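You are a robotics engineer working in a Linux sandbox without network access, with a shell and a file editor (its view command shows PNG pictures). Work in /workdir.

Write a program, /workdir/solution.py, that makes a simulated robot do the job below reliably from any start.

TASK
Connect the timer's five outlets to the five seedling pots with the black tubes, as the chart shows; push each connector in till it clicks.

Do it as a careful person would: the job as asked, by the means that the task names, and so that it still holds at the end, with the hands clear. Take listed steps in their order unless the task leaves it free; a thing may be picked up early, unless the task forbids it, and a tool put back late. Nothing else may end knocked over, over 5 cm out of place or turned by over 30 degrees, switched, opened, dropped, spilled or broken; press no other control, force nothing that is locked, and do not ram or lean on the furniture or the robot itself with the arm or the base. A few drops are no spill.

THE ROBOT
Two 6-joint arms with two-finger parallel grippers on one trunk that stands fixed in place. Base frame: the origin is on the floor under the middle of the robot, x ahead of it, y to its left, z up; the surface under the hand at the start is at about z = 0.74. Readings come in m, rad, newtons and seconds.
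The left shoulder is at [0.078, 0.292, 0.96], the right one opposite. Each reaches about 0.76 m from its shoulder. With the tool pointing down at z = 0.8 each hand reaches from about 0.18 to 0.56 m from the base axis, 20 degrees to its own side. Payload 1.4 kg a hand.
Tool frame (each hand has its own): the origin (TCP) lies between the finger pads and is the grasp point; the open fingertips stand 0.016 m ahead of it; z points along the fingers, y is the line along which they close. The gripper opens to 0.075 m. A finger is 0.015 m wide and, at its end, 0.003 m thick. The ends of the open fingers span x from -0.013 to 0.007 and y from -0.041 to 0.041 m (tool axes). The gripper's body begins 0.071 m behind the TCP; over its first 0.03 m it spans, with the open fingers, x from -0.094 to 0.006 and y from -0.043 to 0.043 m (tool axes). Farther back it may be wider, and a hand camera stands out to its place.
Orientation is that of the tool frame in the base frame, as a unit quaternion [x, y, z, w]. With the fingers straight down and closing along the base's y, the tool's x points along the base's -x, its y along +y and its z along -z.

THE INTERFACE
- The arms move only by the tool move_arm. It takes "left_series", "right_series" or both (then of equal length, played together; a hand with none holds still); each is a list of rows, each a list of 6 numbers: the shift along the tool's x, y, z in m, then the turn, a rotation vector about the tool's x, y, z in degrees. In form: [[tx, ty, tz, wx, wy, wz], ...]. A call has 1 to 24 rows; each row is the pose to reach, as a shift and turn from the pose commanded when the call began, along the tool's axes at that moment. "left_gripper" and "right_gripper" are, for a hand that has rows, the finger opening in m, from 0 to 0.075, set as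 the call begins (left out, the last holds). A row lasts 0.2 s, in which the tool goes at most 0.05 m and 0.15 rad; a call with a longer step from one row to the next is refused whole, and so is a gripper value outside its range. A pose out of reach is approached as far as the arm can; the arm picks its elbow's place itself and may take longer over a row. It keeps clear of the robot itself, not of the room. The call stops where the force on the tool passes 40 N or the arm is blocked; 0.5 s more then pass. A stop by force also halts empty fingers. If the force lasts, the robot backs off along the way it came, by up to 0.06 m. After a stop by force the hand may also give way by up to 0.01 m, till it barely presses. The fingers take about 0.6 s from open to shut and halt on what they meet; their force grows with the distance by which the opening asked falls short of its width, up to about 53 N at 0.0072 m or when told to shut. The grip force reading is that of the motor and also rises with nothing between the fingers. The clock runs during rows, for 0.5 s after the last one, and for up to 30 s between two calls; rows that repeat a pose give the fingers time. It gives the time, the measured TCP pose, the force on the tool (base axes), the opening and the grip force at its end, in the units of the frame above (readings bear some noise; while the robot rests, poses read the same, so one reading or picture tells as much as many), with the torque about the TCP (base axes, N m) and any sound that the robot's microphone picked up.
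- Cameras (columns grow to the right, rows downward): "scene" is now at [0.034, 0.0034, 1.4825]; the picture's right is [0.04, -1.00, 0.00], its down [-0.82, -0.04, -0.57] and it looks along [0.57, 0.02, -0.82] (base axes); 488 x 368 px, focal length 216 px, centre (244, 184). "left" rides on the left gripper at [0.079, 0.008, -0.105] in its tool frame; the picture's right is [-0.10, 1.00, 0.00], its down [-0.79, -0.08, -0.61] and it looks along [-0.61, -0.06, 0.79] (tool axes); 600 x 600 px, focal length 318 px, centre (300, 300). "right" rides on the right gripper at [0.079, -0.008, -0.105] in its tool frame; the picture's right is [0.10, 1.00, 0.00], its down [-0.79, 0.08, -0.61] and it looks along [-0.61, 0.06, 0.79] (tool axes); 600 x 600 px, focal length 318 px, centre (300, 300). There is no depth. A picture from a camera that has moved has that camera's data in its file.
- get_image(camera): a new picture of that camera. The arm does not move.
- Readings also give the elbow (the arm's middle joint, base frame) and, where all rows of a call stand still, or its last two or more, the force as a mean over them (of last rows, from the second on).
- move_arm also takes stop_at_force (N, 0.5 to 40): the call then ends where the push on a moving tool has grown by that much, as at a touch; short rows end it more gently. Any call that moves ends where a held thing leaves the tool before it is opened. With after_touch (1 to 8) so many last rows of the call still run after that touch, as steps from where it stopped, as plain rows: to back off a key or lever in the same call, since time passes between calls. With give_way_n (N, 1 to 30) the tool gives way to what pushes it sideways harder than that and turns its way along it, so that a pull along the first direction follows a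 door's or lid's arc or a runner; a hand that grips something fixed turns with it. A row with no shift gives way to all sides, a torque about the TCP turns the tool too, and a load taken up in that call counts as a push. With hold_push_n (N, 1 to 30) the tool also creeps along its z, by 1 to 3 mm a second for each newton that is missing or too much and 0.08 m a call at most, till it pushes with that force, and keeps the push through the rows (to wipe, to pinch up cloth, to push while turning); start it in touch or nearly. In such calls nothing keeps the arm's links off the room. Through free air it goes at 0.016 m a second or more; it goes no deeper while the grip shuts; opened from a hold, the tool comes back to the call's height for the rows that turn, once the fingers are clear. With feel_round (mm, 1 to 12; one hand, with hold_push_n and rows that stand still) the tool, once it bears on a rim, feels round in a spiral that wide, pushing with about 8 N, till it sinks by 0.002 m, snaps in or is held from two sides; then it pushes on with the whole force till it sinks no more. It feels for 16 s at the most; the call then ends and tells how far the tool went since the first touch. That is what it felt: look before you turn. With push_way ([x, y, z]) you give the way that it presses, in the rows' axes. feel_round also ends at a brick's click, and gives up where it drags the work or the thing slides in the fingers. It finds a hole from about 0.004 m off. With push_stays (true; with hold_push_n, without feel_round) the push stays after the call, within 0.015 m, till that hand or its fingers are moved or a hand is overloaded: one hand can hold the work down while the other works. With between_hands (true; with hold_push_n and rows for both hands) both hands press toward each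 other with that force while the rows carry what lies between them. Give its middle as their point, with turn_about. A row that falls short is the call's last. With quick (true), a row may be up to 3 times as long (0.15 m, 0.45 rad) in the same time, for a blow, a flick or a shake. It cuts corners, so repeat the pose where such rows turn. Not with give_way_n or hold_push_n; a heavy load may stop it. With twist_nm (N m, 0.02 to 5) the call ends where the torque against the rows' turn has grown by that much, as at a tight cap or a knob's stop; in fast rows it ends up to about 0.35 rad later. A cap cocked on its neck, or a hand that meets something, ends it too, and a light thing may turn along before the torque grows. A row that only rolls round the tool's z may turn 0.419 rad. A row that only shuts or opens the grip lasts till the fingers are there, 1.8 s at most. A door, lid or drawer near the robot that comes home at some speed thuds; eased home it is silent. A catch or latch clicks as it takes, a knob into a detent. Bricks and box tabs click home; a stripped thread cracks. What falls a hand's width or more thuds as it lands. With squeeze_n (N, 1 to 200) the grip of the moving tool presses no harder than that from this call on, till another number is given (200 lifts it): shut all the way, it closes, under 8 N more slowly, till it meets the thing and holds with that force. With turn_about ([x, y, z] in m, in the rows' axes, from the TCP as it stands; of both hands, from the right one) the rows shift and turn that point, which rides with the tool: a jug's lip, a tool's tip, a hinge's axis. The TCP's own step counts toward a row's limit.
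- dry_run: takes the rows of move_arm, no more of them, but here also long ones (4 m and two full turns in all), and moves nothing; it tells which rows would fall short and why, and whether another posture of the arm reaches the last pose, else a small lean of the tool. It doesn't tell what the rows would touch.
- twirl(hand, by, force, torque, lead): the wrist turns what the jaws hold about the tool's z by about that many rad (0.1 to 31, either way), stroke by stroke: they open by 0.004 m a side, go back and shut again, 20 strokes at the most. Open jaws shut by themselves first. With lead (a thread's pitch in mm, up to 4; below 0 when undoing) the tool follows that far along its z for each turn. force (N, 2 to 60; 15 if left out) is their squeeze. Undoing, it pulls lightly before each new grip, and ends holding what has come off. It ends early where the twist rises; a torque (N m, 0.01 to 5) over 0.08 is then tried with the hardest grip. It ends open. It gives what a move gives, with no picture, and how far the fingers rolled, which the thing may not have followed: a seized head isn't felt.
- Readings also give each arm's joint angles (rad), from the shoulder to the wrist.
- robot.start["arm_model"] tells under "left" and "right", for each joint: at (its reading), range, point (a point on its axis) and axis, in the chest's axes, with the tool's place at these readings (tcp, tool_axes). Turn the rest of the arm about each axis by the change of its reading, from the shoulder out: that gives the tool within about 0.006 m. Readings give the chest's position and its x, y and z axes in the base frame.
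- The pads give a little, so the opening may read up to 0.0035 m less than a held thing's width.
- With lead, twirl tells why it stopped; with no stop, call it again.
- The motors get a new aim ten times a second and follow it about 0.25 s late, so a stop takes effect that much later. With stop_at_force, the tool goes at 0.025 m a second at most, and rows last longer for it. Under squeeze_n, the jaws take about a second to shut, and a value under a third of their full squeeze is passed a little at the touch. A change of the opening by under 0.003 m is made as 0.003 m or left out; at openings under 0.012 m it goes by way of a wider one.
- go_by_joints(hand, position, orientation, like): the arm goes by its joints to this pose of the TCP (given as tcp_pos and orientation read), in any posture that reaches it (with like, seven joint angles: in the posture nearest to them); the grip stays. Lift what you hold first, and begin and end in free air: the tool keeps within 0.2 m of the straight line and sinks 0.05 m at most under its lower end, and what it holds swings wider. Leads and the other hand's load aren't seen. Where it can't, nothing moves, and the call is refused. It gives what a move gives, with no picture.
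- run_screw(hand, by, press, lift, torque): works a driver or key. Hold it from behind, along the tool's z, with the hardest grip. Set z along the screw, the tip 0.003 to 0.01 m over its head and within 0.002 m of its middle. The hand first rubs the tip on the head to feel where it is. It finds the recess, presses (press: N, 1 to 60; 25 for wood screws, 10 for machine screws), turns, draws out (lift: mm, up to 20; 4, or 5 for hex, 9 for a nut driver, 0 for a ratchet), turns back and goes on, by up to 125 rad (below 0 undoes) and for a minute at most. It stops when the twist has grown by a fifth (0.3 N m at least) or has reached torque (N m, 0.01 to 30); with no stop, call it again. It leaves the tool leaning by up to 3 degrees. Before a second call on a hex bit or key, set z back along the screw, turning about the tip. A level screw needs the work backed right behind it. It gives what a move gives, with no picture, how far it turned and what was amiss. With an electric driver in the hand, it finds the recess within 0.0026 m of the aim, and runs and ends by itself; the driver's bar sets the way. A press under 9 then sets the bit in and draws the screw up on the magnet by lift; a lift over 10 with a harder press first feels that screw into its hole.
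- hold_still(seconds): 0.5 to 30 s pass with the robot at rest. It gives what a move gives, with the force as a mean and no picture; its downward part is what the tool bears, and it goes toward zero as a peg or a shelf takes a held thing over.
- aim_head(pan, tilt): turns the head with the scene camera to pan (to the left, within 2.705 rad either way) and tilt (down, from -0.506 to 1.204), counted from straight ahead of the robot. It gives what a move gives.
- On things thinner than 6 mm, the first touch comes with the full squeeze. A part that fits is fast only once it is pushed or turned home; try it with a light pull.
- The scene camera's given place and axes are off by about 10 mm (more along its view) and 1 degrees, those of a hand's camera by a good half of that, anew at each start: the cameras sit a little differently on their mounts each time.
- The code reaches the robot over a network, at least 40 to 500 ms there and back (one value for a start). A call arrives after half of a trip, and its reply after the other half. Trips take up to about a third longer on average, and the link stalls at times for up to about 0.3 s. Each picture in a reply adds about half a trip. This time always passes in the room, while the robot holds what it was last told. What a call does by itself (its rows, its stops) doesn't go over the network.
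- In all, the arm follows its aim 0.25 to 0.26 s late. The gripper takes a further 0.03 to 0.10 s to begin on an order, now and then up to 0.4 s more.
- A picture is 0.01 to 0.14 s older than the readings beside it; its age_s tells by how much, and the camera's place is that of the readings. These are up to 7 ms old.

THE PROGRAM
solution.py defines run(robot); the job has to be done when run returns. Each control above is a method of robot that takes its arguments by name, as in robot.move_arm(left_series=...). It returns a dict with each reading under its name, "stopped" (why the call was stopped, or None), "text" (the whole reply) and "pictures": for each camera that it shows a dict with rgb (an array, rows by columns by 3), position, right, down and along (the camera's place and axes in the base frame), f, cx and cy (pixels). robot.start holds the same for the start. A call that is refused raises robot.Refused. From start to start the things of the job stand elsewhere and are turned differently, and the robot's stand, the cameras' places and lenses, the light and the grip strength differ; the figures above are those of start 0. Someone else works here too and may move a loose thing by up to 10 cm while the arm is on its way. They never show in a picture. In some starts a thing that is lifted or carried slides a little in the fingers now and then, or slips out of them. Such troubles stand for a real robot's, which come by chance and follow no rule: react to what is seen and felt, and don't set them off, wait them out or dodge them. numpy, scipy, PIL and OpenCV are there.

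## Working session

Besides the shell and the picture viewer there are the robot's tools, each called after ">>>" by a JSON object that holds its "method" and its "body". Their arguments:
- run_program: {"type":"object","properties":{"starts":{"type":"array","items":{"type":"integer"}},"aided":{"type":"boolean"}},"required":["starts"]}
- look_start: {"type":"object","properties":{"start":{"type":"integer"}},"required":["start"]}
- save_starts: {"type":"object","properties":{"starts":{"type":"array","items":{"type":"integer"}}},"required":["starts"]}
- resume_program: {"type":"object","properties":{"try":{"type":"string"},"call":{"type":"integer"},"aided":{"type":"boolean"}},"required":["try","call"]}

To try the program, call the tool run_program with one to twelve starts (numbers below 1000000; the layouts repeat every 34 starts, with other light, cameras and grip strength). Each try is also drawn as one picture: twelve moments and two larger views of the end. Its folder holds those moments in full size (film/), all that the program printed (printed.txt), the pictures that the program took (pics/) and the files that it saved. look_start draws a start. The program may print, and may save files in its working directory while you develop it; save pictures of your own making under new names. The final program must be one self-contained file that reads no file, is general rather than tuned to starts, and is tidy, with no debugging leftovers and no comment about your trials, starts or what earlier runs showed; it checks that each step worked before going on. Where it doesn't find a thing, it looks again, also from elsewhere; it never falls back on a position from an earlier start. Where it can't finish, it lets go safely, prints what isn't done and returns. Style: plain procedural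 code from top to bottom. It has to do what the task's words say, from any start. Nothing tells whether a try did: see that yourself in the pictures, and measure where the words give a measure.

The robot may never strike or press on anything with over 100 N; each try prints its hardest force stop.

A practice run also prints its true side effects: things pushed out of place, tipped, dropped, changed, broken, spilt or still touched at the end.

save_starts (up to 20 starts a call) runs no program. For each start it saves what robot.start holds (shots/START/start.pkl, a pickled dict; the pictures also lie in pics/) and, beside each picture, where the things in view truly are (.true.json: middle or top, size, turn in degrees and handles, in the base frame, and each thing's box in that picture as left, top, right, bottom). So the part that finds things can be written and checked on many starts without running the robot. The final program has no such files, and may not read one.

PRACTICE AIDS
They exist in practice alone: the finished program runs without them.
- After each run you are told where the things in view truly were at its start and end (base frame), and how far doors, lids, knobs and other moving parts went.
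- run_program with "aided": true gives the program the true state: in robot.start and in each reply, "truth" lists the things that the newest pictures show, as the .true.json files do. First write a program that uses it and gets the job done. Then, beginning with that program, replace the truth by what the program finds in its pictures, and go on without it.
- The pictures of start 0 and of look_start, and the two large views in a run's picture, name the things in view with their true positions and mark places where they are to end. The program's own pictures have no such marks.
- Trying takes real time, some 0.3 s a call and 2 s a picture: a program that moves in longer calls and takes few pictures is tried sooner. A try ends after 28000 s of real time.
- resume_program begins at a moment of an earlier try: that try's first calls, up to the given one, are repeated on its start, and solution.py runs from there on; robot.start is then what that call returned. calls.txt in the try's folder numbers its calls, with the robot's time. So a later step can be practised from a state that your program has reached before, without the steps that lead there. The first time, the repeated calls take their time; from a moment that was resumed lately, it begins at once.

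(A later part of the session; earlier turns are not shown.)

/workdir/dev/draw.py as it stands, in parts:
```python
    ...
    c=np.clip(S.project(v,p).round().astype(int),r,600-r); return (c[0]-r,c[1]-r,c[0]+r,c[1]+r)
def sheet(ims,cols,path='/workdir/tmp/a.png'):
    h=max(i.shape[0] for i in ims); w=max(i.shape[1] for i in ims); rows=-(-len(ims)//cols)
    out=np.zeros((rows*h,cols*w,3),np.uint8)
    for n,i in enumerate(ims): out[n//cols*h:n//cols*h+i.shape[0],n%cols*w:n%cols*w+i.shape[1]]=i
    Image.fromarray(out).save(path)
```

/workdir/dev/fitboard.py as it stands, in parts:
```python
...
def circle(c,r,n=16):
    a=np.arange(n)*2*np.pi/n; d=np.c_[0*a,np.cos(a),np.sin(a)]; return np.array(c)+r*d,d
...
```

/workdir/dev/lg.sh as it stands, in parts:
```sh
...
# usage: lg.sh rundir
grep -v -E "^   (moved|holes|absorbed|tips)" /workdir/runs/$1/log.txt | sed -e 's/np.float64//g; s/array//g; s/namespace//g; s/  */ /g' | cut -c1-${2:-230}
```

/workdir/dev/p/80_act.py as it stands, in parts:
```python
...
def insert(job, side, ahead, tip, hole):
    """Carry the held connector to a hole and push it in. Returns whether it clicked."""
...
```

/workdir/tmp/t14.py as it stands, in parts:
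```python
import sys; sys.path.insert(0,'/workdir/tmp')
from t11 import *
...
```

>>> {"method": "run_program", "body": {"starts": [0,1,3,4,5,6,8,9,11,16,18,20], "aided": true}}

```text
start 0: the program ran to its end; ended at 518 s after 407 calls; force stops 0; side effects: none; picture: runs/018_start0/film.png
truly, at the start (base frame, m): drip tube middle [0.294, 0.009, 0.743]; tube connector middle [0.294, 0.263, 0.746], turned 0.0 degrees; tube connector middle [0.295, -0.245, 0.746], turned -180.0 degrees; drip tube middle [0.336, 0.051, 0.743]; tube connector middle [0.34, 0.305, 0.746], turned -1.0 degrees; tube connector middle [0.332, -0.203, 0.746], turned 179.0 degrees; drip tube middle [0.381, 0.158, 0.744]; tube connector middle [0.384, 0.411, 0.746], turned 2.0 degrees; tube connector middle [0.379, -0.095, 0.746], turned -177.0 degrees; drip tube middle [0.391, 0.062, 0.743]; tube connector middle [0.355, 0.313, 0.746], turned 10.0 degrees; tube connector middle [0.408, -0.191, 0.746], turned -177.0 degrees; drip tube middle [0.462, 0.083, 0.743]; tube connector middle [0.445, 0.336, 0.746], turned 4.0 degrees; tube connector middle [0.48, -0.171, 0.746], turned -176.0 degrees
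truly, at the end (base frame, m): drip tube middle [0.294, 0.009, 0.743]; tube connector middle [0.294, 0.263, 0.746], turned 0.0 degrees; tube connector middle [0.295, -0.245, 0.746], turned -180.0 degrees; drip tube middle [0.33, 0.051, 0.743]; tube connector middle [0.34, 0.304, 0.746], turned -6.0 degrees; tube connector middle [0.332, -0.203, 0.746], turned 179.0 degrees; drip tube middle [0.406, 0.22, 0.746]; tube connector middle [0.433, 0.463, 0.746], turned 9.0 degrees; tube connector middle [0.338, -0.017, 0.747], turned 173.0 degrees; drip tube middle [0.386, 0.117, 0.764]; tube connector middle [0.492, 0.255, 0.808], turned -128.0 degrees; tube connector middle [0.492, 0.054, 0.776], turned -89.0 degrees; drip tube middle [0.427, 0.075, 0.763]; tube connector middle [0.492, 0.162, 0.776], turned -90.0 degrees; tube connector middle [0.492, -0.075, 0.807], turned 97.0 degrees; brown sampler box lid flap middle [0.445, 0.613, 0.741], turned to 0.0 degrees (shut 90.0, open 0.0)
truly, parts that move: brown sampler box lid flap turns from 90 (shut) to 0 (open) degrees: 0 at the start, 0 to 0 on the way, 0 at the end; brown sampler box right lid wing turns from 90 (shut) to 0 (open) degrees: 0 at the start, 0 to 0 on the way, 0 at the end; brown sampler box lid turns from 90 (shut) to 0 (open) degrees: 0 at the start, 0 to 0 on the way, 0 at the end; brown sampler box left lid wing turns from 90 (shut) to 0 (open) degrees: 0 at the start, 0 to 0 on the way, 0 at the end; brown sampler box right back ear turns from 90 (shut) to 0 (open) degrees: 0 at the start, 0 to 0 on the way, 0 at the end
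All five lines are connected.

start 1: the program ran to its end; ended at 480 s after 379 calls; force stops 0; side effects: none; picture: runs/018_start1/film.png
truly, at the start (base frame, m): drip tube middle [0.31, -0.089, 0.747]; tube connector middle [0.316, 0.164, 0.746], turned -4.0 degrees; tube connector middle [0.339, -0.34, 0.746], turned -171.0 degrees; drip tube middle [0.329, 0.01, 0.744]; tube connector middle [0.276, 0.258, 0.746], turned 8.0 degrees; tube connector middle [0.395, -0.236, 0.746], turned -165.0 degrees; drip tube middle [0.34, -0.03, 0.744]; tube connector middle [0.35, 0.224, 0.746], turned -1.0 degrees; tube connector middle [0.313, -0.281, 0.747], turned 169.0 degrees; drip tube middle [0.474, -0.091, 0.743]; tube connector middle [0.47, 0.163, 0.746], turned 1.0 degrees; tube connector middle [0.479, -0.345, 0.746], turned -179.0 degrees; drip tube middle [0.439, -0.001, 0.743]; tube connector middle [0.467, 0.251, 0.746], turned -6.0 degrees; tube connector middle [0.412, -0.254, 0.746], turned 173.0 degrees
truly, at the end (base frame, m): drip tube middle [0.31, -0.089, 0.747]; tube connector middle [0.316, 0.164, 0.746], turned -4.0 degrees; tube connector middle [0.339, -0.34, 0.746], turned -171.0 degrees; drip tube middle [0.328, 0.009, 0.744]; tube connector middle [0.275, 0.257, 0.746], turned 9.0 degrees; tube connector middle [0.395, -0.236, 0.746], turned -164.0 degrees; drip tube middle [0.339, -0.03, 0.744]; tube connector middle [0.35, 0.224, 0.746], turned -1.0 degrees; tube connector middle [0.313, -0.282, 0.747], turned 169.0 degrees; drip tube middle [0.386, 0.046, 0.755]; tube connector middle [0.492, 0.208, 0.746], turned -40.0 degrees; tube connector middle [0.492, 0.004, 0.776], turned -90.0 degrees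; drip tube middle [0.392, 0.034, 0.743]; tube connector middle [0.442, 0.278, 0.746], turned -16.0 degrees; tube connector middle [0.426, -0.208, 0.746], turned -155.0 degrees; brown sampler box right lid wing middle [0.349, 0.661, 0.741], turned to 0.0 degrees (shut 90.0, open 0.0)
truly, parts that move: brown sampler box lid flap turns from 90 (shut) to 0 (open) degrees: 0 at the start, 0 to 0 on the way, 0 at the end; brown sampler box right lid wing turns from 90 (shut) to 0 (open) degrees: 0 at the start, 0 to 0 on the way, 0 at the end; brown sampler box lid turns from 90 (shut) to 0 (open) degrees: 0 at the start, 0 to 0 on the way, 0 at the end; brown sampler box right back ear turns from 90 (shut) to 0 (open) degrees: 0 at the start, 0 to 0 on the way, 0 at the end; brown sampler box left lid wing turns from 90 (shut) to 0 (open) degrees: 0 at the start, 0 to 0 on the way, 0 at the end; brown sampler box back wall turns from 90 (shut) to 0 (open) degrees: -0 at the start, -0 to -0 on the way, -0 at the end
Not done: the second end of the tube of outlet 4 could not be plugged in

start 3: the program ran to its end; ended at 564 s after 508 calls; force stops 0; side effects: none; picture: runs/018_start3/film.png
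truly, at the start (base frame, m): drip tube middle [0.271, 0.004, 0.743]; tube connector middle [0.274, 0.258, 0.746], turned -1.0 degrees; tube connector middle [0.269, -0.25, 0.746], turned 179.0 degrees; drip tube middle [0.414, 0.146, 0.743]; tube connector middle [0.437, 0.398, 0.746], turned -6.0 degrees; tube connector middle [0.361, -0.1, 0.746], turned 163.0 degrees; drip tube middle [0.338, 0.022, 0.743]; tube connector middle [0.311, 0.274, 0.746], turned 6.0 degrees; tube connector middle [0.366, -0.231, 0.746], turned -174.0 degrees; drip tube middle [0.405, 0.056, 0.744]; tube connector middle [0.416, 0.309, 0.746], turned -8.0 degrees; tube connector middle [0.402, -0.198, 0.746], turned 178.0 degrees; drip tube middle [0.436, -0.023, 0.743]; tube connector middle [0.436, 0.231, 0.746], turned 4.0 degrees; tube connector middle [0.436, -0.277, 0.746], turned -179.0 degrees
truly, at the end (base frame, m): drip tube middle [0.271, 0.004, 0.743]; tube connector middle [0.274, 0.258, 0.746], turned -1.0 degrees; tube connector middle [0.269, -0.25, 0.746], turned 179.0 degrees; drip tube middle [0.41, 0.148, 0.743]; tube connector middle [0.437, 0.399, 0.746], turned -4.0 degrees; tube connector middle [0.361, -0.1, 0.746], turned 167.0 degrees; drip tube middle [0.336, 0.021, 0.743]; tube connector middle [0.311, 0.274, 0.746], turned 5.0 degrees; tube connector middle [0.366, -0.231, 0.746], turned -173.0 degrees; drip tube middle [0.4, 0.058, 0.744]; tube connector middle [0.416, 0.311, 0.746], turned -7.0 degrees; tube connector middle [0.403, -0.195, 0.746], turned -179.0 degrees; drip tube middle [0.38, 0.13, 0.772]; tube connector middle [0.492, 0.255, 0.808], turned 89.0 degrees; tube connector middle [0.492, 0.054, 0.776], turned -90.0 degrees;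 brown sampler box lid flap middle [0.445, 0.613, 0.741], turned to 0.0 degrees (shut 90.0, open 0.0)
truly, parts that move: brown sampler box lid flap turns from 90 (shut) to 0 (open) degrees: 0 at the start, 0 to 0 on the way, 0 at the end; brown sampler box right lid wing turns from 90 (shut) to 0 (open) degrees: 0 at the start, 0 to 0 on the way, 0 at the end
Not done: time

start 4: the program ran to its end; ended at 370 s after 263 calls; force stops 0; side effects: none; picture: runs/018_start4/film.png
truly, at the start (base frame, m): drip tube middle [0.289, -0.028, 0.743]; tube connector middle [0.277, 0.226, 0.746], turned 3.0 degrees; tube connector middle [0.3, -0.282, 0.746], turned -177.0 degrees; drip tube middle [0.375, 0.052, 0.743]; tube connector middle [0.361, 0.305, 0.746], turned 5.0 degrees; tube connector middle [0.405, -0.2, 0.746], turned -168.0 degrees; drip tube middle [0.367, -0.063, 0.744]; tube connector middle [0.383, 0.189, 0.747], turned -9.0 degrees; tube connector middle [0.385, -0.315, 0.746], turned -170.0 degrees; drip tube middle [0.441, -0.134, 0.743]; tube connector middle [0.429, 0.12, 0.746], turned 3.0 degrees; tube connector middle [0.454, -0.387, 0.746], turned -177.0 degrees; drip tube middle [0.468, -0.042, 0.743]; tube connector middle [0.455, 0.211, 0.746], turned 3.0 degrees; tube connector middle [0.481, -0.296, 0.746], turned -177.0 degrees; brown sampler box right lid wing middle [0.349, 0.611, 0.741], turned to 0.0 degrees (shut 90.0, open 0.0)
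truly, at the end (base frame, m): drip tube middle [0.287, -0.028, 0.743]; tube connector middle [0.277, 0.226, 0.746], turned 3.0 degrees; tube connector middle [0.3, -0.282, 0.746], turned -178.0 degrees; drip tube middle [0.375, 0.052, 0.743]; tube connector middle [0.361, 0.305, 0.746], turned 5.0 degrees; tube connector middle [0.405, -0.2, 0.746], turned -168.0 degrees; drip tube middle [0.366, -0.063, 0.744]; tube connector middle [0.383, 0.189, 0.747], turned -8.0 degrees; tube connector middle [0.385, -0.315, 0.746], turned -170.0 degrees; drip tube middle [0.366, -0.01, 0.754]; tube connector middle [0.444, 0.16, 0.747], turned -34.0 degrees; tube connector middle [0.492, -0.046, 0.776], turned -90.0 degrees; drip tube middle [0.468, -0.042, 0.743]; tube connector middle [0.455, 0.212, 0.746], turned 6.0 degrees; tube connector middle [0.481, -0.296, 0.746], turned -177.0 degrees; brown sampler box right lid wing middle [0.349, 0.611, 0.741], turned to 0.0 degrees (shut 90.0, open 0.0)
truly, parts that move: brown sampler box right lid wing turns from 90 (shut) to 0 (open) degrees: 0 at the start, 0 to 0 on the way, 0 at the end; brown sampler box lid flap turns from 90 (shut) to 0 (open) degrees: 0 at the start, 0 to 0 on the way, 0 at the end; brown sampler box lid turns from 90 (shut) to 0 (open) degrees: 0 at the start, 0 to 0 on the way, 0 at the end; brown sampler box right back ear turns from 90 (shut) to 0 (open) degrees: 0 at the start, 0 to 0 on the way, 0 at the end; brown sampler box back wall turns from 90 (shut) to 0 (open) degrees: -0 at the start, -0 to -0 on the way, -0 at the end; brown sampler box left lid wing turns from 90 (shut) to 0 (open) degrees: 0 at the start, 0 to 0 on the way, 0 at the end; brown sampler box right side turns from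 90 (shut) to 0 (open) degrees: 0 at the start, 0 to 0 on the way, 0 at the end; brown sampler box left back ear turns from 90 (shut) to 0 (open) degrees: 0 at the start, 0 to 0 on the way, 0 at the end
Not done: the second end of the tube of outlet 4 could not be plugged in

start 5: the program ran to its end; ended at 564 s after 468 calls; force stops 0; side effects: none; picture: runs/018_start5/film.png
truly, at the start (base frame, m): drip tube middle [0.282, -0.029, 0.743]; tube connector middle [0.282, 0.225, 0.746], turned 0.0 degrees; tube connector middle [0.282, -0.283, 0.746], turned 180.0 degrees; drip tube middle [0.315, -0.105, 0.743]; tube connector middle [0.308, 0.149, 0.746], turned 2.0 degrees; tube connector middle [0.322, -0.359, 0.746], turned -179.0 degrees; drip tube middle [0.417, -0.188, 0.743]; tube connector middle [0.386, 0.062, 0.746], turned 1.0 degrees; tube connector middle [0.446, -0.44, 0.746], turned -176.0 degrees; drip tube middle [0.362, -0.086, 0.744]; tube connector middle [0.366, 0.167, 0.746], turned 0.0 degrees; tube connector middle [0.379, -0.339, 0.747], turned -170.0 degrees; drip tube middle [0.417, -0.149, 0.745]; tube connector middle [0.456, 0.1, 0.746], turned -1.0 degrees; tube connector middle [0.354, -0.394, 0.747], turned 176.0 degrees; brown sampler box lid flap middle [0.445, 0.463, 0.741], turned to 0.0 degrees (shut 90.0, open 0.0)
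truly, at the end (base frame, m): drip tube middle [0.28, -0.029, 0.743]; tube connector middle [0.282, 0.225, 0.746], turned 0.0 degrees; tube connector middle [0.282, -0.283, 0.746], turned 180.0 degrees; drip tube middle [0.304, -0.104, 0.743]; tube connector middle [0.308, 0.149, 0.746], turned -8.0 degrees; tube connector middle [0.322, -0.357, 0.746], turned -178.0 degrees; drip tube middle [0.366, -0.079, 0.755]; tube connector middle [0.492, 0.012, 0.776], turned -91.0 degrees; tube connector middle [0.465, -0.241, 0.747], turned -116.0 degrees; drip tube middle [0.359, -0.089, 0.749]; tube connector middle [0.329, 0.158, 0.747], turned -7.0 degrees; tube connector middle [0.439, -0.328, 0.746], turned -161.0 degrees; drip tube middle [0.374, -0.024, 0.769]; tube connector middle [0.492, 0.105, 0.807], turned -93.0 degrees; tube connector middle [0.492, -0.096, 0.776], turned -90.0 degrees; brown sampler box right lid wing middle [0.349, 0.561, 0.741], turned to 0.0 degrees (shut 90.0, open 0.0)
truly, parts that move: brown sampler box lid flap turns from 90 (shut) to 0 (open) degrees: 0 at the start, 0 to 0 on the way, 0 at the end; brown sampler box right lid wing turns from 90 (shut) to 0 (open) degrees: 0 at the start, 0 to 0 on the way, 0 at the end
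Not done: time

start 6: the program ran to its end; ended at 432 s after 396 calls; force stops 0; side effects: none; picture: runs/018_start6/film.png
truly, at the start (base frame, m): drip tube middle [0.233, 0.135, 0.743]; tube connector middle [0.247, 0.389, 0.746], turned -3.0 degrees; tube connector middle [0.219, -0.119, 0.746], turned 177.0 degrees; drip tube middle [0.296, 0.095, 0.743]; tube connector middle [0.335, 0.346, 0.746], turned -8.0 degrees; tube connector middle [0.259, -0.156, 0.746], turned 172.0 degrees; drip tube middle [0.298, 0.001, 0.744]; tube connector middle [0.263, 0.25, 0.746], turned 20.0 degrees; tube connector middle [0.293, -0.252, 0.746], turned 178.0 degrees; drip tube middle [0.358, -0.018, 0.743]; tube connector middle [0.369, 0.236, 0.746], turned -3.0 degrees; tube connector middle [0.347, -0.271, 0.746], turned 177.0 degrees; drip tube middle [0.409, 0.148, 0.743]; tube connector middle [0.4, 0.402, 0.746], turned 2.0 degrees; tube connector middle [0.419, -0.105, 0.746], turned -178.0 degrees
truly, at the end (base frame, m): drip tube middle [0.228, 0.135, 0.743]; tube connector middle [0.247, 0.389, 0.746], turned -3.0 degrees; tube connector middle [0.219, -0.118, 0.746], turned -179.0 degrees; drip tube middle [0.294, 0.096, 0.743]; tube connector middle [0.335, 0.346, 0.746], turned -11.0 degrees; tube connector middle [0.259, -0.156, 0.746], turned 172.0 degrees; drip tube middle [0.294, 0.001, 0.744]; tube connector middle [0.264, 0.252, 0.746], turned 10.0 degrees; tube connector middle [0.293, -0.252, 0.746], turned 178.0 degrees; drip tube middle [0.319, 0.148, 0.766]; tube connector middle [0.442, 0.255, 0.808], turned -91.0 degrees; tube connector middle [0.442, 0.054, 0.776], turned -90.0 degrees; drip tube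 middle [0.324, 0.056, 0.772]; tube connector middle [0.442, 0.162, 0.776], turned -91.0 degrees; tube connector middle [0.442, -0.075, 0.808], turned -14.0 degrees; brown sampler box lid flap middle [0.395, 0.613, 0.741], turned to 0.0 degrees (shut 90.0, open 0.0)
truly, parts that move: brown sampler box lid flap turns from 90 (shut) to 0 (open) degrees: 0 at the start, 0 to 0 on the way, 0 at the end
All five lines are connected.

start 8: the program ran to its end; ended at 565 s after 436 calls; force stops 2, the hardest at 40 N; side effects: none; picture: runs/018_start8/film.png
truly, at the start (base frame, m): drip tube middle [0.283, -0.052, 0.743]; tube connector middle [0.287, 0.202, 0.746], turned -1.0 degrees; tube connector middle [0.279, -0.306, 0.746], turned 179.0 degrees; drip tube middle [0.376, 0.067, 0.744]; tube connector middle [0.446, 0.311, 0.746], turned -12.0 degrees; tube connector middle [0.311, -0.177, 0.746], turned 171.0 degrees; drip tube middle [0.374, -0.077, 0.745]; tube connector middle [0.272, 0.148, 0.747], turned 39.0 degrees; tube connector middle [0.402, -0.325, 0.746], turned 178.0 degrees; drip tube middle [0.402, 0.022, 0.743]; tube connector middle [0.373, 0.274, 0.746], turned 7.0 degrees; tube connector middle [0.427, -0.231, 0.746], turned -174.0 degrees; drip tube middle [0.457, -0.033, 0.743]; tube connector middle [0.445, 0.221, 0.746], turned 1.0 degrees; tube connector middle [0.473, -0.286, 0.746], turned -176.0 degrees; brown sampler box lid flap middle [0.445, 0.513, 0.741], turned to 0.0 degrees (shut 90.0, open 0.0)
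truly, at the end (base frame, m): drip tube middle [0.283, -0.052, 0.743]; tube connector middle [0.287, 0.202, 0.746], turned -1.0 degrees; tube connector middle [0.279, -0.306, 0.746], turned 179.0 degrees; drip tube middle [0.361, 0.136, 0.746]; tube connector middle [0.496, 0.178, 0.758], turned 44.0 degrees; tube connector middle [0.301, -0.082, 0.747], turned -17.0 degrees; drip tube middle [0.374, -0.002, 0.745]; tube connector middle [0.252, 0.204, 0.747], turned 51.0 degrees; tube connector middle [0.401, -0.248, 0.746], turned 179.0 degrees; drip tube middle [0.377, 0.072, 0.753]; tube connector middle [0.492, -0.046, 0.776], turned -89.0 degrees; drip tube middle [0.457, -0.032, 0.743]; tube connector middle [0.445, 0.221, 0.746], turned 0.0 degrees; tube connector middle [0.473, -0.286, 0.746], turned -176.0 degrees; brown sampler box right lid wing middle [0.349, 0.611, 0.741], turned to 0.0 degrees (shut 90.0, open 0.0); brown sampler box lid flap middle [0.445, 0.513, 0.741], turned to 0.0 degrees (shut 90.0, open 0.0)
truly, parts that move: brown sampler box lid flap turns from 90 (shut) to 0 (open) degrees: 0 at the start, 0 to 0 on the way, 0 at the end; brown sampler box right lid wing turns from 90 (shut) to 0 (open) degrees: 0 at the start, 0 to 0 on the way, 0 at the end; brown sampler box lid turns from 90 (shut) to 0 (open) degrees: 0 at the start, 0 to 0 on the way, 0 at the end; brown sampler box right back ear turns from 90 (shut) to 0 (open) degrees: 0 at the start, 0 to 0 on the way, 0 at the end; brown sampler box left lid wing turns from 90 (shut) to 0 (open) degrees: 0 at the start, 0 to 0 on the way, 0 at the end; brown sampler box back wall turns from 90 (shut) to 0 (open) degrees: -0 at the start, -0 to -0 on the way, -0 at the end
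Not done: time

start 9: the program ran to its end; ended at 565 s after 417 calls; force stops 0; side effects: none; picture: runs/018_start9/film.png
truly, at the start (base frame, m): drip tube middle [0.245, -0.108, 0.743]; tube connector middle [0.245, 0.146, 0.746], turned 1.0 degrees; tube connector middle [0.242, -0.362, 0.746], turned 179.0 degrees; drip tube middle [0.28, -0.081, 0.746]; tube connector middle [0.259, 0.171, 0.746], turned -3.0 degrees; tube connector middle [0.29, -0.334, 0.746], turned 174.0 degrees; drip tube middle [0.287, -0.055, 0.743]; tube connector middle [0.305, 0.197, 0.746], turned 2.0 degrees; tube connector middle [0.277, -0.307, 0.746], turned -173.0 degrees; drip tube middle [0.358, 0.061, 0.743]; tube connector middle [0.368, 0.315, 0.746], turned -2.0 degrees; tube connector middle [0.349, -0.193, 0.746], turned 178.0 degrees; drip tube middle [0.378, -0.081, 0.743]; tube connector middle [0.411, 0.171, 0.746], turned -8.0 degrees; tube connector middle [0.344, -0.333, 0.746], turned 172.0 degrees; brown sampler box lid flap middle [0.395, 0.513, 0.741], turned to 0.0 degrees (shut 90.0, open 0.0)
truly, at the end (base frame, m): drip tube middle [0.242, -0.108, 0.743]; tube connector middle [0.245, 0.146, 0.746], turned -3.0 degrees; tube connector middle [0.242, -0.362, 0.746], turned 179.0 degrees; drip tube middle [0.28, -0.081, 0.746]; tube connector middle [0.259, 0.171, 0.746], turned -3.0 degrees; tube connector middle [0.29, -0.334, 0.746], turned 175.0 degrees; drip tube middle [0.285, -0.054, 0.743]; tube connector middle [0.306, 0.199, 0.746], turned -2.0 degrees; tube connector middle [0.277, -0.306, 0.746], turned -175.0 degrees; drip tube middle [0.355, 0.064, 0.743]; tube connector middle [0.366, 0.318, 0.746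], turned -5.0 degrees; tube connector middle [0.349, -0.19, 0.746], turned 178.0 degrees; drip tube middle [0.31, 0.051, 0.754]; tube connector middle [0.426, 0.181, 0.747], turned -77.0 degrees; tube connector middle [0.442, -0.046, 0.776], turned -90.0 degrees; brown sampler box lid flap middle [0.395, 0.513, 0.741], turned to 0.0 degrees (shut 90.0, open 0.0)
truly, parts that move: brown sampler box lid flap turns from 90 (shut) to 0 (open) degrees: 0 at the start, 0 to 0 on the way, 0 at the end; brown sampler box right lid wing turns from 90 (shut) to 0 (open) degrees: 0 at the start, 0 to 0 on the way, 0 at the end
Not done: time

start 11: the program ran to its end; ended at 531 s after 480 calls; force stops 0; side effects: none; picture: runs/018_start11/film.png
truly, at the start (base frame, m): drip tube middle [0.291, -0.15, 0.743]; tube connector middle [0.282, 0.103, 0.746], turned 2.0 degrees; tube connector middle [0.299, -0.404, 0.746], turned -178.0 degrees; drip tube middle [0.319, -0.045, 0.743]; tube connector middle [0.29, 0.208, 0.746], turned 6.0 degrees; tube connector middle [0.347, -0.297, 0.746], turned -174.0 degrees; drip tube middle [0.366, -0.139, 0.743]; tube connector middle [0.355, 0.115, 0.746], turned 3.0 degrees; tube connector middle [0.378, -0.392, 0.746], turned -177.0 degrees; drip tube middle [0.41, -0.104, 0.743]; tube connector middle [0.412, 0.15, 0.746], turned 0.0 degrees; tube connector middle [0.409, -0.358, 0.746], turned 180.0 degrees; drip tube middle [0.457, -0.095, 0.743]; tube connector middle [0.442, 0.158, 0.746], turned 3.0 degrees; tube connector middle [0.471, -0.349, 0.746], turned -177.0 degrees; brown sampler box lid flap middle [0.445, 0.463, 0.741], turned to 0.0 degrees (shut 90.0, open 0.0)
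truly, at the end (base frame, m): drip tube middle [0.287, -0.151, 0.743]; tube connector middle [0.281, 0.103, 0.746], turned -5.0 degrees; tube connector middle [0.299, -0.404, 0.746], turned -178.0 degrees; drip tube middle [0.319, -0.045, 0.743]; tube connector middle [0.29, 0.208, 0.746], turned 6.0 degrees; tube connector middle [0.347, -0.297, 0.746], turned -174.0 degrees; drip tube middle [0.349, -0.141, 0.743]; tube connector middle [0.354, 0.111, 0.746], turned -9.0 degrees; tube connector middle [0.379, -0.393, 0.746], turned -176.0 degrees; drip tube middle [0.38, -0.105, 0.763]; tube connector middle [0.492, 0.012, 0.776], turned -92.0 degrees; tube connector middle [0.491, -0.225, 0.807], turned -88.0 degrees; drip tube middle [0.382, -0.025, 0.764]; tube connector middle [0.492, 0.105, 0.808], turned -90.0 degrees; tube connector middle [0.491, -0.097, 0.776], turned -90.0 degrees; brown sampler box right lid wing middle [0.349, 0.561, 0.741], turned to 0.0 degrees (shut 90.0, open 0.0)
truly, parts that move: brown sampler box lid flap turns from 90 (shut) to 0 (open) degrees: 0 at the start, 0 to 0 on the way, 0 at the end; brown sampler box right lid wing turns from 90 (shut) to 0 (open) degrees: 0 at the start, 0 to 0 on the way, 0 at the end; brown sampler box lid turns from 90 (shut) to 0 (open) degrees: 0 at the start, 0 to 0 on the way, 0 at the end; brown sampler box right back ear turns from 90 (shut) to 0 (open) degrees: 0 at the start, 0 to 0 on the way, 0 at the end; brown sampler box back wall turns from 90 (shut) to 0 (open) degrees: -0 at the start, -0 to -0 on the way, -0 at the end
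All five lines are connected.

start 16: the program ran to its end; ended at 255 s after 164 calls; force stops 0; side effects: none; picture: runs/018_start16/film.png
truly, at the start (base frame, m): drip tube middle [0.342, 0.055, 0.743]; tube connector middle [0.329, 0.308, 0.746], turned 3.0 degrees; tube connector middle [0.355, -0.199, 0.746], turned -177.0 degrees; drip tube middle [0.381, -0.039, 0.743]; tube connector middle [0.375, 0.215, 0.746], turned 1.0 degrees; tube connector middle [0.387, -0.293, 0.746], turned -179.0 degrees; drip tube middle [0.465, 0.109, 0.743]; tube connector middle [0.51, 0.358, 0.746], turned -8.0 degrees; tube connector middle [0.415, -0.138, 0.746], turned 175.0 degrees; drip tube middle [0.458, 0.122, 0.744]; tube connector middle [0.457, 0.376, 0.746], turned -3.0 degrees; tube connector middle [0.469, -0.132, 0.746], turned -179.0 degrees; drip tube middle [0.496, 0.01, 0.743]; tube connector middle [0.507, 0.264, 0.746], turned -3.0 degrees; tube connector middle [0.485, -0.244, 0.746], turned 178.0 degrees
truly, at the end (base frame, m): drip tube middle [0.342, 0.055, 0.743]; tube connector middle [0.329, 0.308, 0.746], turned 3.0 degrees; tube connector middle [0.355, -0.199, 0.746], turned -177.0 degrees; drip tube middle [0.38, -0.039, 0.743]; tube connector middle [0.375, 0.215, 0.746], turned -2.0 degrees; tube connector middle [0.387, -0.293, 0.746], turned -179.0 degrees; drip tube middle [0.464, 0.11, 0.743]; tube connector middle [0.511, 0.359, 0.746], turned -8.0 degrees; tube connector middle [0.415, -0.138, 0.746], turned 174.0 degrees; drip tube middle [0.457, 0.122, 0.744]; tube connector middle [0.457, 0.376, 0.746], turned -3.0 degrees; tube connector middle [0.469, -0.132, 0.746], turned -177.0 degrees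; drip tube middle [0.455, 0.158, 0.754]; tube connector middle [0.546, 0.36, 0.746], turned -22.0 degrees; tube connector middle [0.542, 0.053, 0.776], turned -87.0 degrees; brown sampler box lid flap middle [0.495, 0.613, 0.741], turned to 0.0 degrees (shut 90.0, open 0.0)
truly, parts that move: brown sampler box lid flap turns from 90 (shut) to 0 (open) degrees: 0 at the start, 0 to 0 on the way, 0 at the end; brown sampler box right lid wing turns from 90 (shut) to 0 (open) degrees: 0 at the start, 0 to 0 on the way, 0 at the end; brown sampler box lid turns from 90 (shut) to 0 (open) degrees: 0 at the start, 0 to 0 on the way, 0 at the end
Not done: the second end of the tube of outlet 4 could not be plugged in

start 18: the program ran to its end; ended at 565 s after 512 calls; force stops 0; side effects: none; picture: runs/018_start18/film.png
truly, at the start (base frame, m): drip tube middle [0.333, 0.062, 0.743]; tube connector middle [0.344, 0.316, 0.746], turned -3.0 degrees; tube connector middle [0.321, -0.192, 0.746], turned 177.0 degrees; drip tube middle [0.388, 0.175, 0.743]; tube connector middle [0.39, 0.429, 0.746], turned 0.0 degrees; tube connector middle [0.387, -0.079, 0.746], turned 180.0 degrees; drip tube middle [0.425, 0.039, 0.743]; tube connector middle [0.408, 0.293, 0.746], turned 4.0 degrees; tube connector middle [0.442, -0.214, 0.746], turned -176.0 degrees; drip tube middle [0.499, 0.225, 0.744]; tube connector middle [0.501, 0.476, 0.746], turned 10.0 degrees; tube connector middle [0.471, -0.026, 0.746], turned 177.0 degrees; drip tube middle [0.494, 0.102, 0.743]; tube connector middle [0.472, 0.355, 0.746], turned 4.0 degrees; tube connector middle [0.504, -0.152, 0.746], turned -177.0 degrees
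truly, at the end (base frame, m): drip tube middle [0.329, 0.062, 0.743]; tube connector middle [0.344, 0.315, 0.746], turned -7.0 degrees; tube connector middle [0.321, -0.192, 0.746], turned 177.0 degrees; drip tube middle [0.387, 0.175, 0.743]; tube connector middle [0.39, 0.429, 0.746], turned 0.0 degrees; tube connector middle [0.387, -0.079, 0.746], turned 180.0 degrees; drip tube middle [0.419, 0.035, 0.743]; tube connector middle [0.407, 0.289, 0.746], turned -1.0 degrees; tube connector middle [0.442, -0.218, 0.746], turned -174.0 degrees; drip tube middle [0.424, 0.175, 0.768]; tube connector middle [0.541, 0.304, 0.807], turned -90.0 degrees; tube connector middle [0.542, 0.104, 0.776], turned -88.0 degrees; drip tube middle [0.448, 0.106, 0.755]; tube connector middle [0.542, 0.212, 0.776], turned -91.0 degrees; tube connector middle [0.498, -0.12, 0.747], turned -162.0 degrees; brown sampler box lid flap middle [0.495, 0.663, 0.741], turned to 0.0 degrees (shut 90.0, open 0.0)
truly, parts that move: brown sampler box lid flap turns from 90 (shut) to 0 (open) degrees: 0 at the start, 0 to 0 on the way, 0 at the end; brown sampler box right lid wing turns from 90 (shut) to 0 (open) degrees: 0 at the start, 0 to 0 on the way, 0 at the end; brown sampler box lid turns from 90 (shut) to 0 (open) degrees: 0 at the start, 0 to 0 on the way, 0 at the end; brown sampler box left lid wing turns from 90 (shut) to 0 (open) degrees: 0 at the start, 0 to 0 on the way, 0 at the end
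Not done: time

start 20: the program ran to its end; ended at 564 s after 538 calls; force stops 0; side effects: none; picture: runs/018_start20/film.png
truly, at the start (base frame, m): drip tube middle [0.285, -0.086, 0.744]; tube connector middle [0.242, 0.164, 0.746], turned 7.0 degrees; tube connector middle [0.334, -0.335, 0.746], turned -170.0 degrees; drip tube middle [0.289, 0.043, 0.743]; tube connector middle [0.298, 0.296, 0.746], turned 3.0 degrees; tube connector middle [0.257, -0.209, 0.746], turned 173.0 degrees; drip tube middle [0.298, -0.062, 0.743]; tube connector middle [0.336, 0.189, 0.746], turned -9.0 degrees; tube connector middle [0.26, -0.313, 0.746], turned 171.0 degrees; drip tube middle [0.416, 0.081, 0.743]; tube connector middle [0.411, 0.335, 0.746], turned 1.0 degrees; tube connector middle [0.421, -0.173, 0.746], turned -179.0 degrees; drip tube middle [0.375, 0.009, 0.743]; tube connector middle [0.379, 0.263, 0.746], turned -1.0 degrees; tube connector middle [0.372, -0.245, 0.746], turned 179.0 degrees
truly, at the end (base frame, m): drip tube middle [0.279, -0.088, 0.744]; tube connector middle [0.242, 0.163, 0.746], turned 3.0 degrees; tube connector middle [0.334, -0.335, 0.746], turned -169.0 degrees; drip tube middle [0.27, 0.043, 0.743]; tube connector middle [0.257, -0.21, 0.746], turned 171.0 degrees; drip tube middle [0.28, -0.059, 0.743]; tube connector middle [0.261, -0.312, 0.746], turned 172.0 degrees; drip tube middle [0.296, 0.064, 0.748]; tube connector middle [0.409, 0.272, 0.746], turned -51.0 degrees; tube connector middle [0.312, -0.173, 0.746], turned -162.0 degrees; drip tube middle [0.32, 0.09, 0.756]; tube connector middle [0.426, 0.253, 0.747], turned 106.0 degrees; brown sampler box lid flap middle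 [0.395, 0.563, 0.741], turned to 0.0 degrees (shut 90.0, open 0.0); brown sampler box right lid wing middle [0.299, 0.661, 0.741], turned to 0.0 degrees (shut 90.0, open 0.0); brown sampler box lid middle [0.395, 0.664, 0.741], turned to 0.0 degrees (shut 90.0, open 0.0); brown sampler box left lid wing middle [0.491, 0.661, 0.741], turned to 0.0 degrees (shut 90.0, open 0.0)
truly, parts that move: brown sampler box lid flap turns from 90 (shut) to 0 (open) degrees: 0 at the start, 0 to 0 on the way, 0 at the end; brown sampler box right lid wing turns from 90 (shut) to 0 (open) degrees: 0 at the start, 0 to 0 on the way, 0 at the end; brown sampler box lid turns from 90 (shut) to 0 (open) degrees: 0 at the start, 0 to 0 on the way, 0 at the end; brown sampler box left lid wing turns from 90 (shut) to 0 (open) degrees: 0 at the start, 0 to 0 on the way, 0 at the end; brown sampler box right back ear turns from 90 (shut) to 0 (open) degrees: 0 at the start, 0 to 0 on the way, 0 at the end; brown sampler box back wall turns from 90 (shut) to 0 (open) degrees: -0 at the start, -0 to -0 on the way, -0 at the end
Not done: time
```

```bash
cd /workdir && cat > tmp/pk.py <<'E'
import json,glob,sys,numpy as np,cv2
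from PIL import Image
P=[]
for f in sorted(glob.glob('/workdir/runs/%s_start*/pokes.txt'%sys.argv[1])):
    ins=-1
    for l in open(f):
        p=json.loads(l); ins+=p['n']==0; p['run']=f.split('/')[3][9:]; p['ins']=ins; P.append(p)
G={}
for p in P: G.setdefault((p['run'],p['ins']),[]).append(p)
if __name__=='__main__':
  print(len(P),len(G))
  E=np.array([np.array(p['steps'])-[[x,p['aim'][0],p['aim'][1]-0.3*x] for x in (-9,-6,-3,0,3)] for p in P])
  print('step err mean',E.mean(0).round(1).tolist()); print('step err sd',E.std(0).round(1).tolist())
  for k,g in G.items():
    d=[next((s[1]-0.33*8 for s in p['push'] if s[0]==8),np.nan) for p in g]
    last=g[-1]['push'][-1]
    print(k,g[0]['side'][0],g[0]['hole'],'rock' if g[0]['rock'] else '    ',' '.join('%.1f'%x for x in d[:6]),'|',' '.join('%.1f(%d%s%s)'%(x,p['push'][-1][0],'' if p['push'][-1][-2] else 'B','*' if p['push'][-1][-1] else '') for x,p in zip(d[6:],g[6:])))
E
python3 tmp/pk.py 018
```

```text
370 37
step err mean [[1.2, 0.1, 0.1], [0.3, 0.0, 0.4], [-0.4, -0.0, -0.1], [-1.5, 0.1, -0.7], [-3.5, 0.2, -1.5]]
step err sd [[2.4, 1.2, 2.2], [1.4, 1.1, 1.5], [1.4, 1.0, 1.6], [1.8, 0.9, 1.8], [2.2, 1.0, 2.0]]
('0', 0) r 3 rock -0.3 0.1 0.1 0.1 -0.0 0.1 | -0.1(8) 0.2(8) -0.0(8) 4.2(14*)
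('0', 1) l 6      -3.2 6.3 | 
('0', 2) l 0      0.1 0.1 0.1 -0.0 -0.0 5.1 | 0.3(8) 0.1(8) -0.0(8) -0.0(8) 4.7(14*)
('0', 3) r 7      0.3 4.5 4.6 4.6 5.7 4.4 | 4.7(18*)
('1', 0) l 6 rock -2.9 -3.0 -3.1 -2.9 -3.0 2.4 | -2.8(8) -2.9(8) -2.8(8) -2.7(8) -2.7(8) -2.6(8) 6.7(14B) -3.1(8)
('1', 1) r 3      -0.1 -0.6 -0.4 -0.5 -0.2 -0.4 | -0.4(8) -0.3(8) -0.2(8) -0.0(8) -0.4(8) 4.4(18*)
('11', 0) r 3 rock -2.0 -1.9 -2.1 -2.1 -2.2 -2.1 | -2.2(8) -1.9(8) -2.0(8) -2.0(8) -1.8(8) -2.1(8) -1.9(8) 2.5(14B*)
('11', 1) l 6 rock 1.3 5.2 1.2 1.0 1.0 1.4 | 1.3(8) 1.1(8) 5.9(14*)
('11', 2) l 0 rock 4.8 4.8 5.1 5.2 5.1 5.0 | 5.0(18B) 4.8(22B) 5.1(18B*)
('11', 3) r 7      -1.0 -1.2 3.0 2.9 3.2 3.3 | 3.4(18B*)
('16', 0) r 3 rock 3.1 -1.2 -1.1 3.8 3.2 3.4 | -0.8(8) 3.7(14*)
('18', 0) l 6 rock -2.8 3.2 3.1 2.9 3.0 2.9 | 2.6(14B*)
('18', 1) l 3      1.7 1.6 6.2 6.2 2.0 6.0 | 2.1(8) 1.9(8) 2.1(8) 1.9(8) 6.1(18B*)
('18', 2) l 0      -0.2 -0.3 3.6 -0.7 -0.2 -0.3 | 4.3(14B*)
('18', 3) r 7      2.0 5.5 2.0 1.8 1.8 1.8 | 2.0(8) 2.0(8) 2.2(8) 1.8(8) 1.9(8)
('20', 0) r 3 rock -2.6 -2.4 -2.5 -2.5 -2.8 -2.7 | -2.8(8) -2.4(8) -2.7(8) -2.6(8) -2.6(8) -2.4(8) -2.5(8) -2.8(8)
('20', 1) r 3 rock -0.5 -0.5 -0.5 -0.1 4.3 4.0 | -0.2(8) 4.4(14*)
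('20', 2) l 6 rock -2.9 -2.8 -3.2 -2.8 -4.9 -4.4 | -2.1(14B) -3.6(8) -1.9(14B) -3.7(8) -2.2(22B) 5.2(14B) 4.8(18B) 5.2(14B)
('20', 3) l 6 rock -0.7 -0.7 2.9 5.2 7.5 7.5 | 7.5(14) 7.8(14) 8.1(18B)
('3', 0) r 3 rock 7.8 3.3 3.3 3.4 3.2 3.4 | 3.3(8) 7.0(14*)
('3', 1) l 6      -4.1 0.9 -3.9 0.5 0.3 -0.2 | -0.3(18B) -0.5(14B) -0.8(18B) -1.2(18B) -4.1(8) -0.4(18B) -0.2(22B) -3.7(8)
('3', 2) l 6 rock -3.0 -5.1 -5.2 -4.7 -2.5 -2.9 | -3.0(18B) 2.0(18B) -3.5(8) 1.5(18B) 1.6(18B) 1.6(18B) -3.7(8) 1.9(14B)
('3', 3) l 6 rock -1.8 2.8 -2.1 -2.1 -1.9 -1.9 | 3.0(14B*)
('4', 0) r 3 rock -0.2 -0.1 4.6 -0.2 -0.1 -0.1 | -0.2(8) -0.1(8) -0.2(8) 4.4(14*)
('5', 0) l 6      -2.2 3.0 -2.2 -2.3 -2.3 -2.0 | -2.1(8) -2.5(8) -2.2(8) -2.2(8) 2.7(14*)
('5', 1) r 3 rock 0.8 0.5 0.7 0.8 0.4 0.5 | 0.5(8) 0.6(8) 0.6(8) 0.7(8) 0.5(8) 1.1(8) 0.3(8) 4.6(14B*)
('5', 2) l 0      -0.0 4.5 4.6 4.6 0.1 0.3 | 4.7(14*)
('6', 0) r 3 rock 3.7 4.0 3.7 3.7 3.6 3.7 | 6.4(14*)
('6', 1) l 6 rock 4.0 -0.9 2.7 -0.5 4.5 -0.7 | 3.7(14B*)
('6', 2) l 0 rock -2.8 -3.1 -2.4 -2.7 -2.8 -2.5 | -2.4(8) -2.7(8) -2.6(8) 0.5(14*)
('6', 3) r 7      3.8 3.9 3.8 8.1 4.0 3.9 | 7.9(18*)
('8', 0) r 3 rock -0.3 -0.4 -0.3 -0.5 -0.4 -0.2 | 3.8(14*)
('8', 1) l 6 rock -6.3 -6.4 2.9 -6.3 -6.2 -6.2 | -6.5(8) -4.2(8) -4.2(14B) 3.9(14B) 4.4(18B) 8.1(8) 5.8(18B) nan(4)
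('8', 2) l 6      5.4 6.6 -2.0 0.4 0.7 -2.0 | 6.4(26B) 6.6(22B) 0.6(14B) 1.0(22B) 0.9(22B) 0.5(14B) -2.2(8) -1.9(8)
('9', 0) r 3 rock 0.9 0.8 0.8 1.3 1.1 1.2 | 1.0(8) 5.3(14*)
('9', 1) l 6 rock 2.7 2.7 2.8 2.7 2.7 2.7 | 2.7(8) 2.6(8) 2.6(8) 2.9(8) 2.7(8) 2.7(8) 2.6(8) 3.0(8)
('9', 2) l 6      0.6 0.8 0.8 0.7 0.7 0.8 | 0.7(8) 0.4(8) 0.4(8) 0.7(8) 0.7(8) 0.7(8) 0.7(8)
```

```bash
cd /workdir && cat > tmp/pk2.py <<'E'
import sys; sys.path.insert(0,'/workdir/tmp')
from pk import *
W=150; keys=list(G)[:40]; im=np.full((W*((len(keys)+7)//8),W*8,3),255,np.uint8)
for n,k in enumerate(keys):
    g=G[k]; d=np.array([next((s[1]-0.33*8 for s in p['push'] if s[0]==8),np.nan) for p in g])
    lo=np.nanmin(d); face=lo if np.nanmax(d)-lo>2.5 or lo<3 else lo-4.5
    ox,oy=n%8*W+W//2,n//8*W+W//2; sc=12
    cv2.rectangle(im,(ox-W//2,oy-W//2),(ox+W//2,oy+W//2),(0,0,0)); cv2.line(im,(ox-60,oy),(ox+60,oy),(200,200,200)); cv2.line(im,(ox,oy-60),(ox,oy+60),(200,200,200))
    cv2.putText(im,'%s.%d %s%d f%.0f'%(*k,g[0]['side'][0],g[0]['hole'],face),(ox-72,oy-62),0,0.42,(0,0,0))
    for p,x in zip(g,d):
        s=np.array(p['steps']); i=next((i for i in range(5) if s[i,0]>face-0.7),4); a,b=s[i],s[-1]
        c=(0,160,0) if x>face+2.5 else (220,0,0)
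        f=lambda a:(int(ox-sc*a[1]),int(oy-sc*a[2]))
        cv2.circle(im,f(a),3,c,-1); cv2.line(im,f(a),f(b),c)
Image.fromarray(im).save('/workdir/tmp/a.png')
E
python3 tmp/pk2.py 018; grep poke runs/018_start0/log.txt | sed 's/np.float64//g; s/  */ /g' | head -10
```

```text
 poke [(0.0), (0.0)] [-7.7 2.2 5.2 -6.1 -0.3 1.1 -1.2 0.6 2.1 -0.7 0. 0.1 -0.7 -0. -3. ]
 poke [(0.2), (1.5)] [-10.6 -1.7 0.9 -5.9 2. 5. -3.5 -1.9 2. -0.8 -1.2 -1. -0.6 -1.1 -1.2]
 poke [(1.7), (0.1)] [-10. 3.5 4.1 -6.7 -2.1 -0.5 -4. 0.1 -1.6 -0.7 2.7 0.3 -0.4 2.7 -1.7]
 poke [(1.6), (1.7)] [-9.2 0.5 2.3 -4.3 3.2 5.2 -2.9 0.4 2.9 -0.8 1.3 1.6 -0.5 1.6 -2.1]
 poke [(0.5), (-0.5)] [-7.3 2.1 4.2 -5.9 2.2 1.8 -1.7 0.6 1.3 -1.1 1.3 -1.4 -0.5 1.1 -3.3]
 poke [(1.0), (0.7)] [-10.2 0.8 3.4 -6.8 2.1 1.7 -3.6 1.1 1.8 -0.7 0.8 -0.3 -0.3 0.1 -0.9]
 poke [(0.0), (0.0)] [-10. -0.4 0.9 -7.5 1.1 2.2 -1.8 -0.3 1.9 -1.1 -2.5 -2.4 -0.5 -0.5 -2.5]
 poke [(0.0), (0.0)] [-7.9 1.6 5.7 -5.4 -0.4 2.3 -1.5 2.6 1.6 -0.7 1.6 1.9 -0.6 -1.4 -3.2]
 poke [(0.0), (-1.6)] [-7.6 1.9 1.6 -6.6 1.5 2.3 -4.9 -3.4 -2.8 -0.8 -0.7 -2.9 -0.6 -0.1 -4.3]
 poke [(0.0), (1.6)] [-9.7 1.2 5.5 -6.4 2.6 1.5 -1.4 1.5 3.5 -0.8 0.6 2.3 -0.4 -2.4 -1.2]
```

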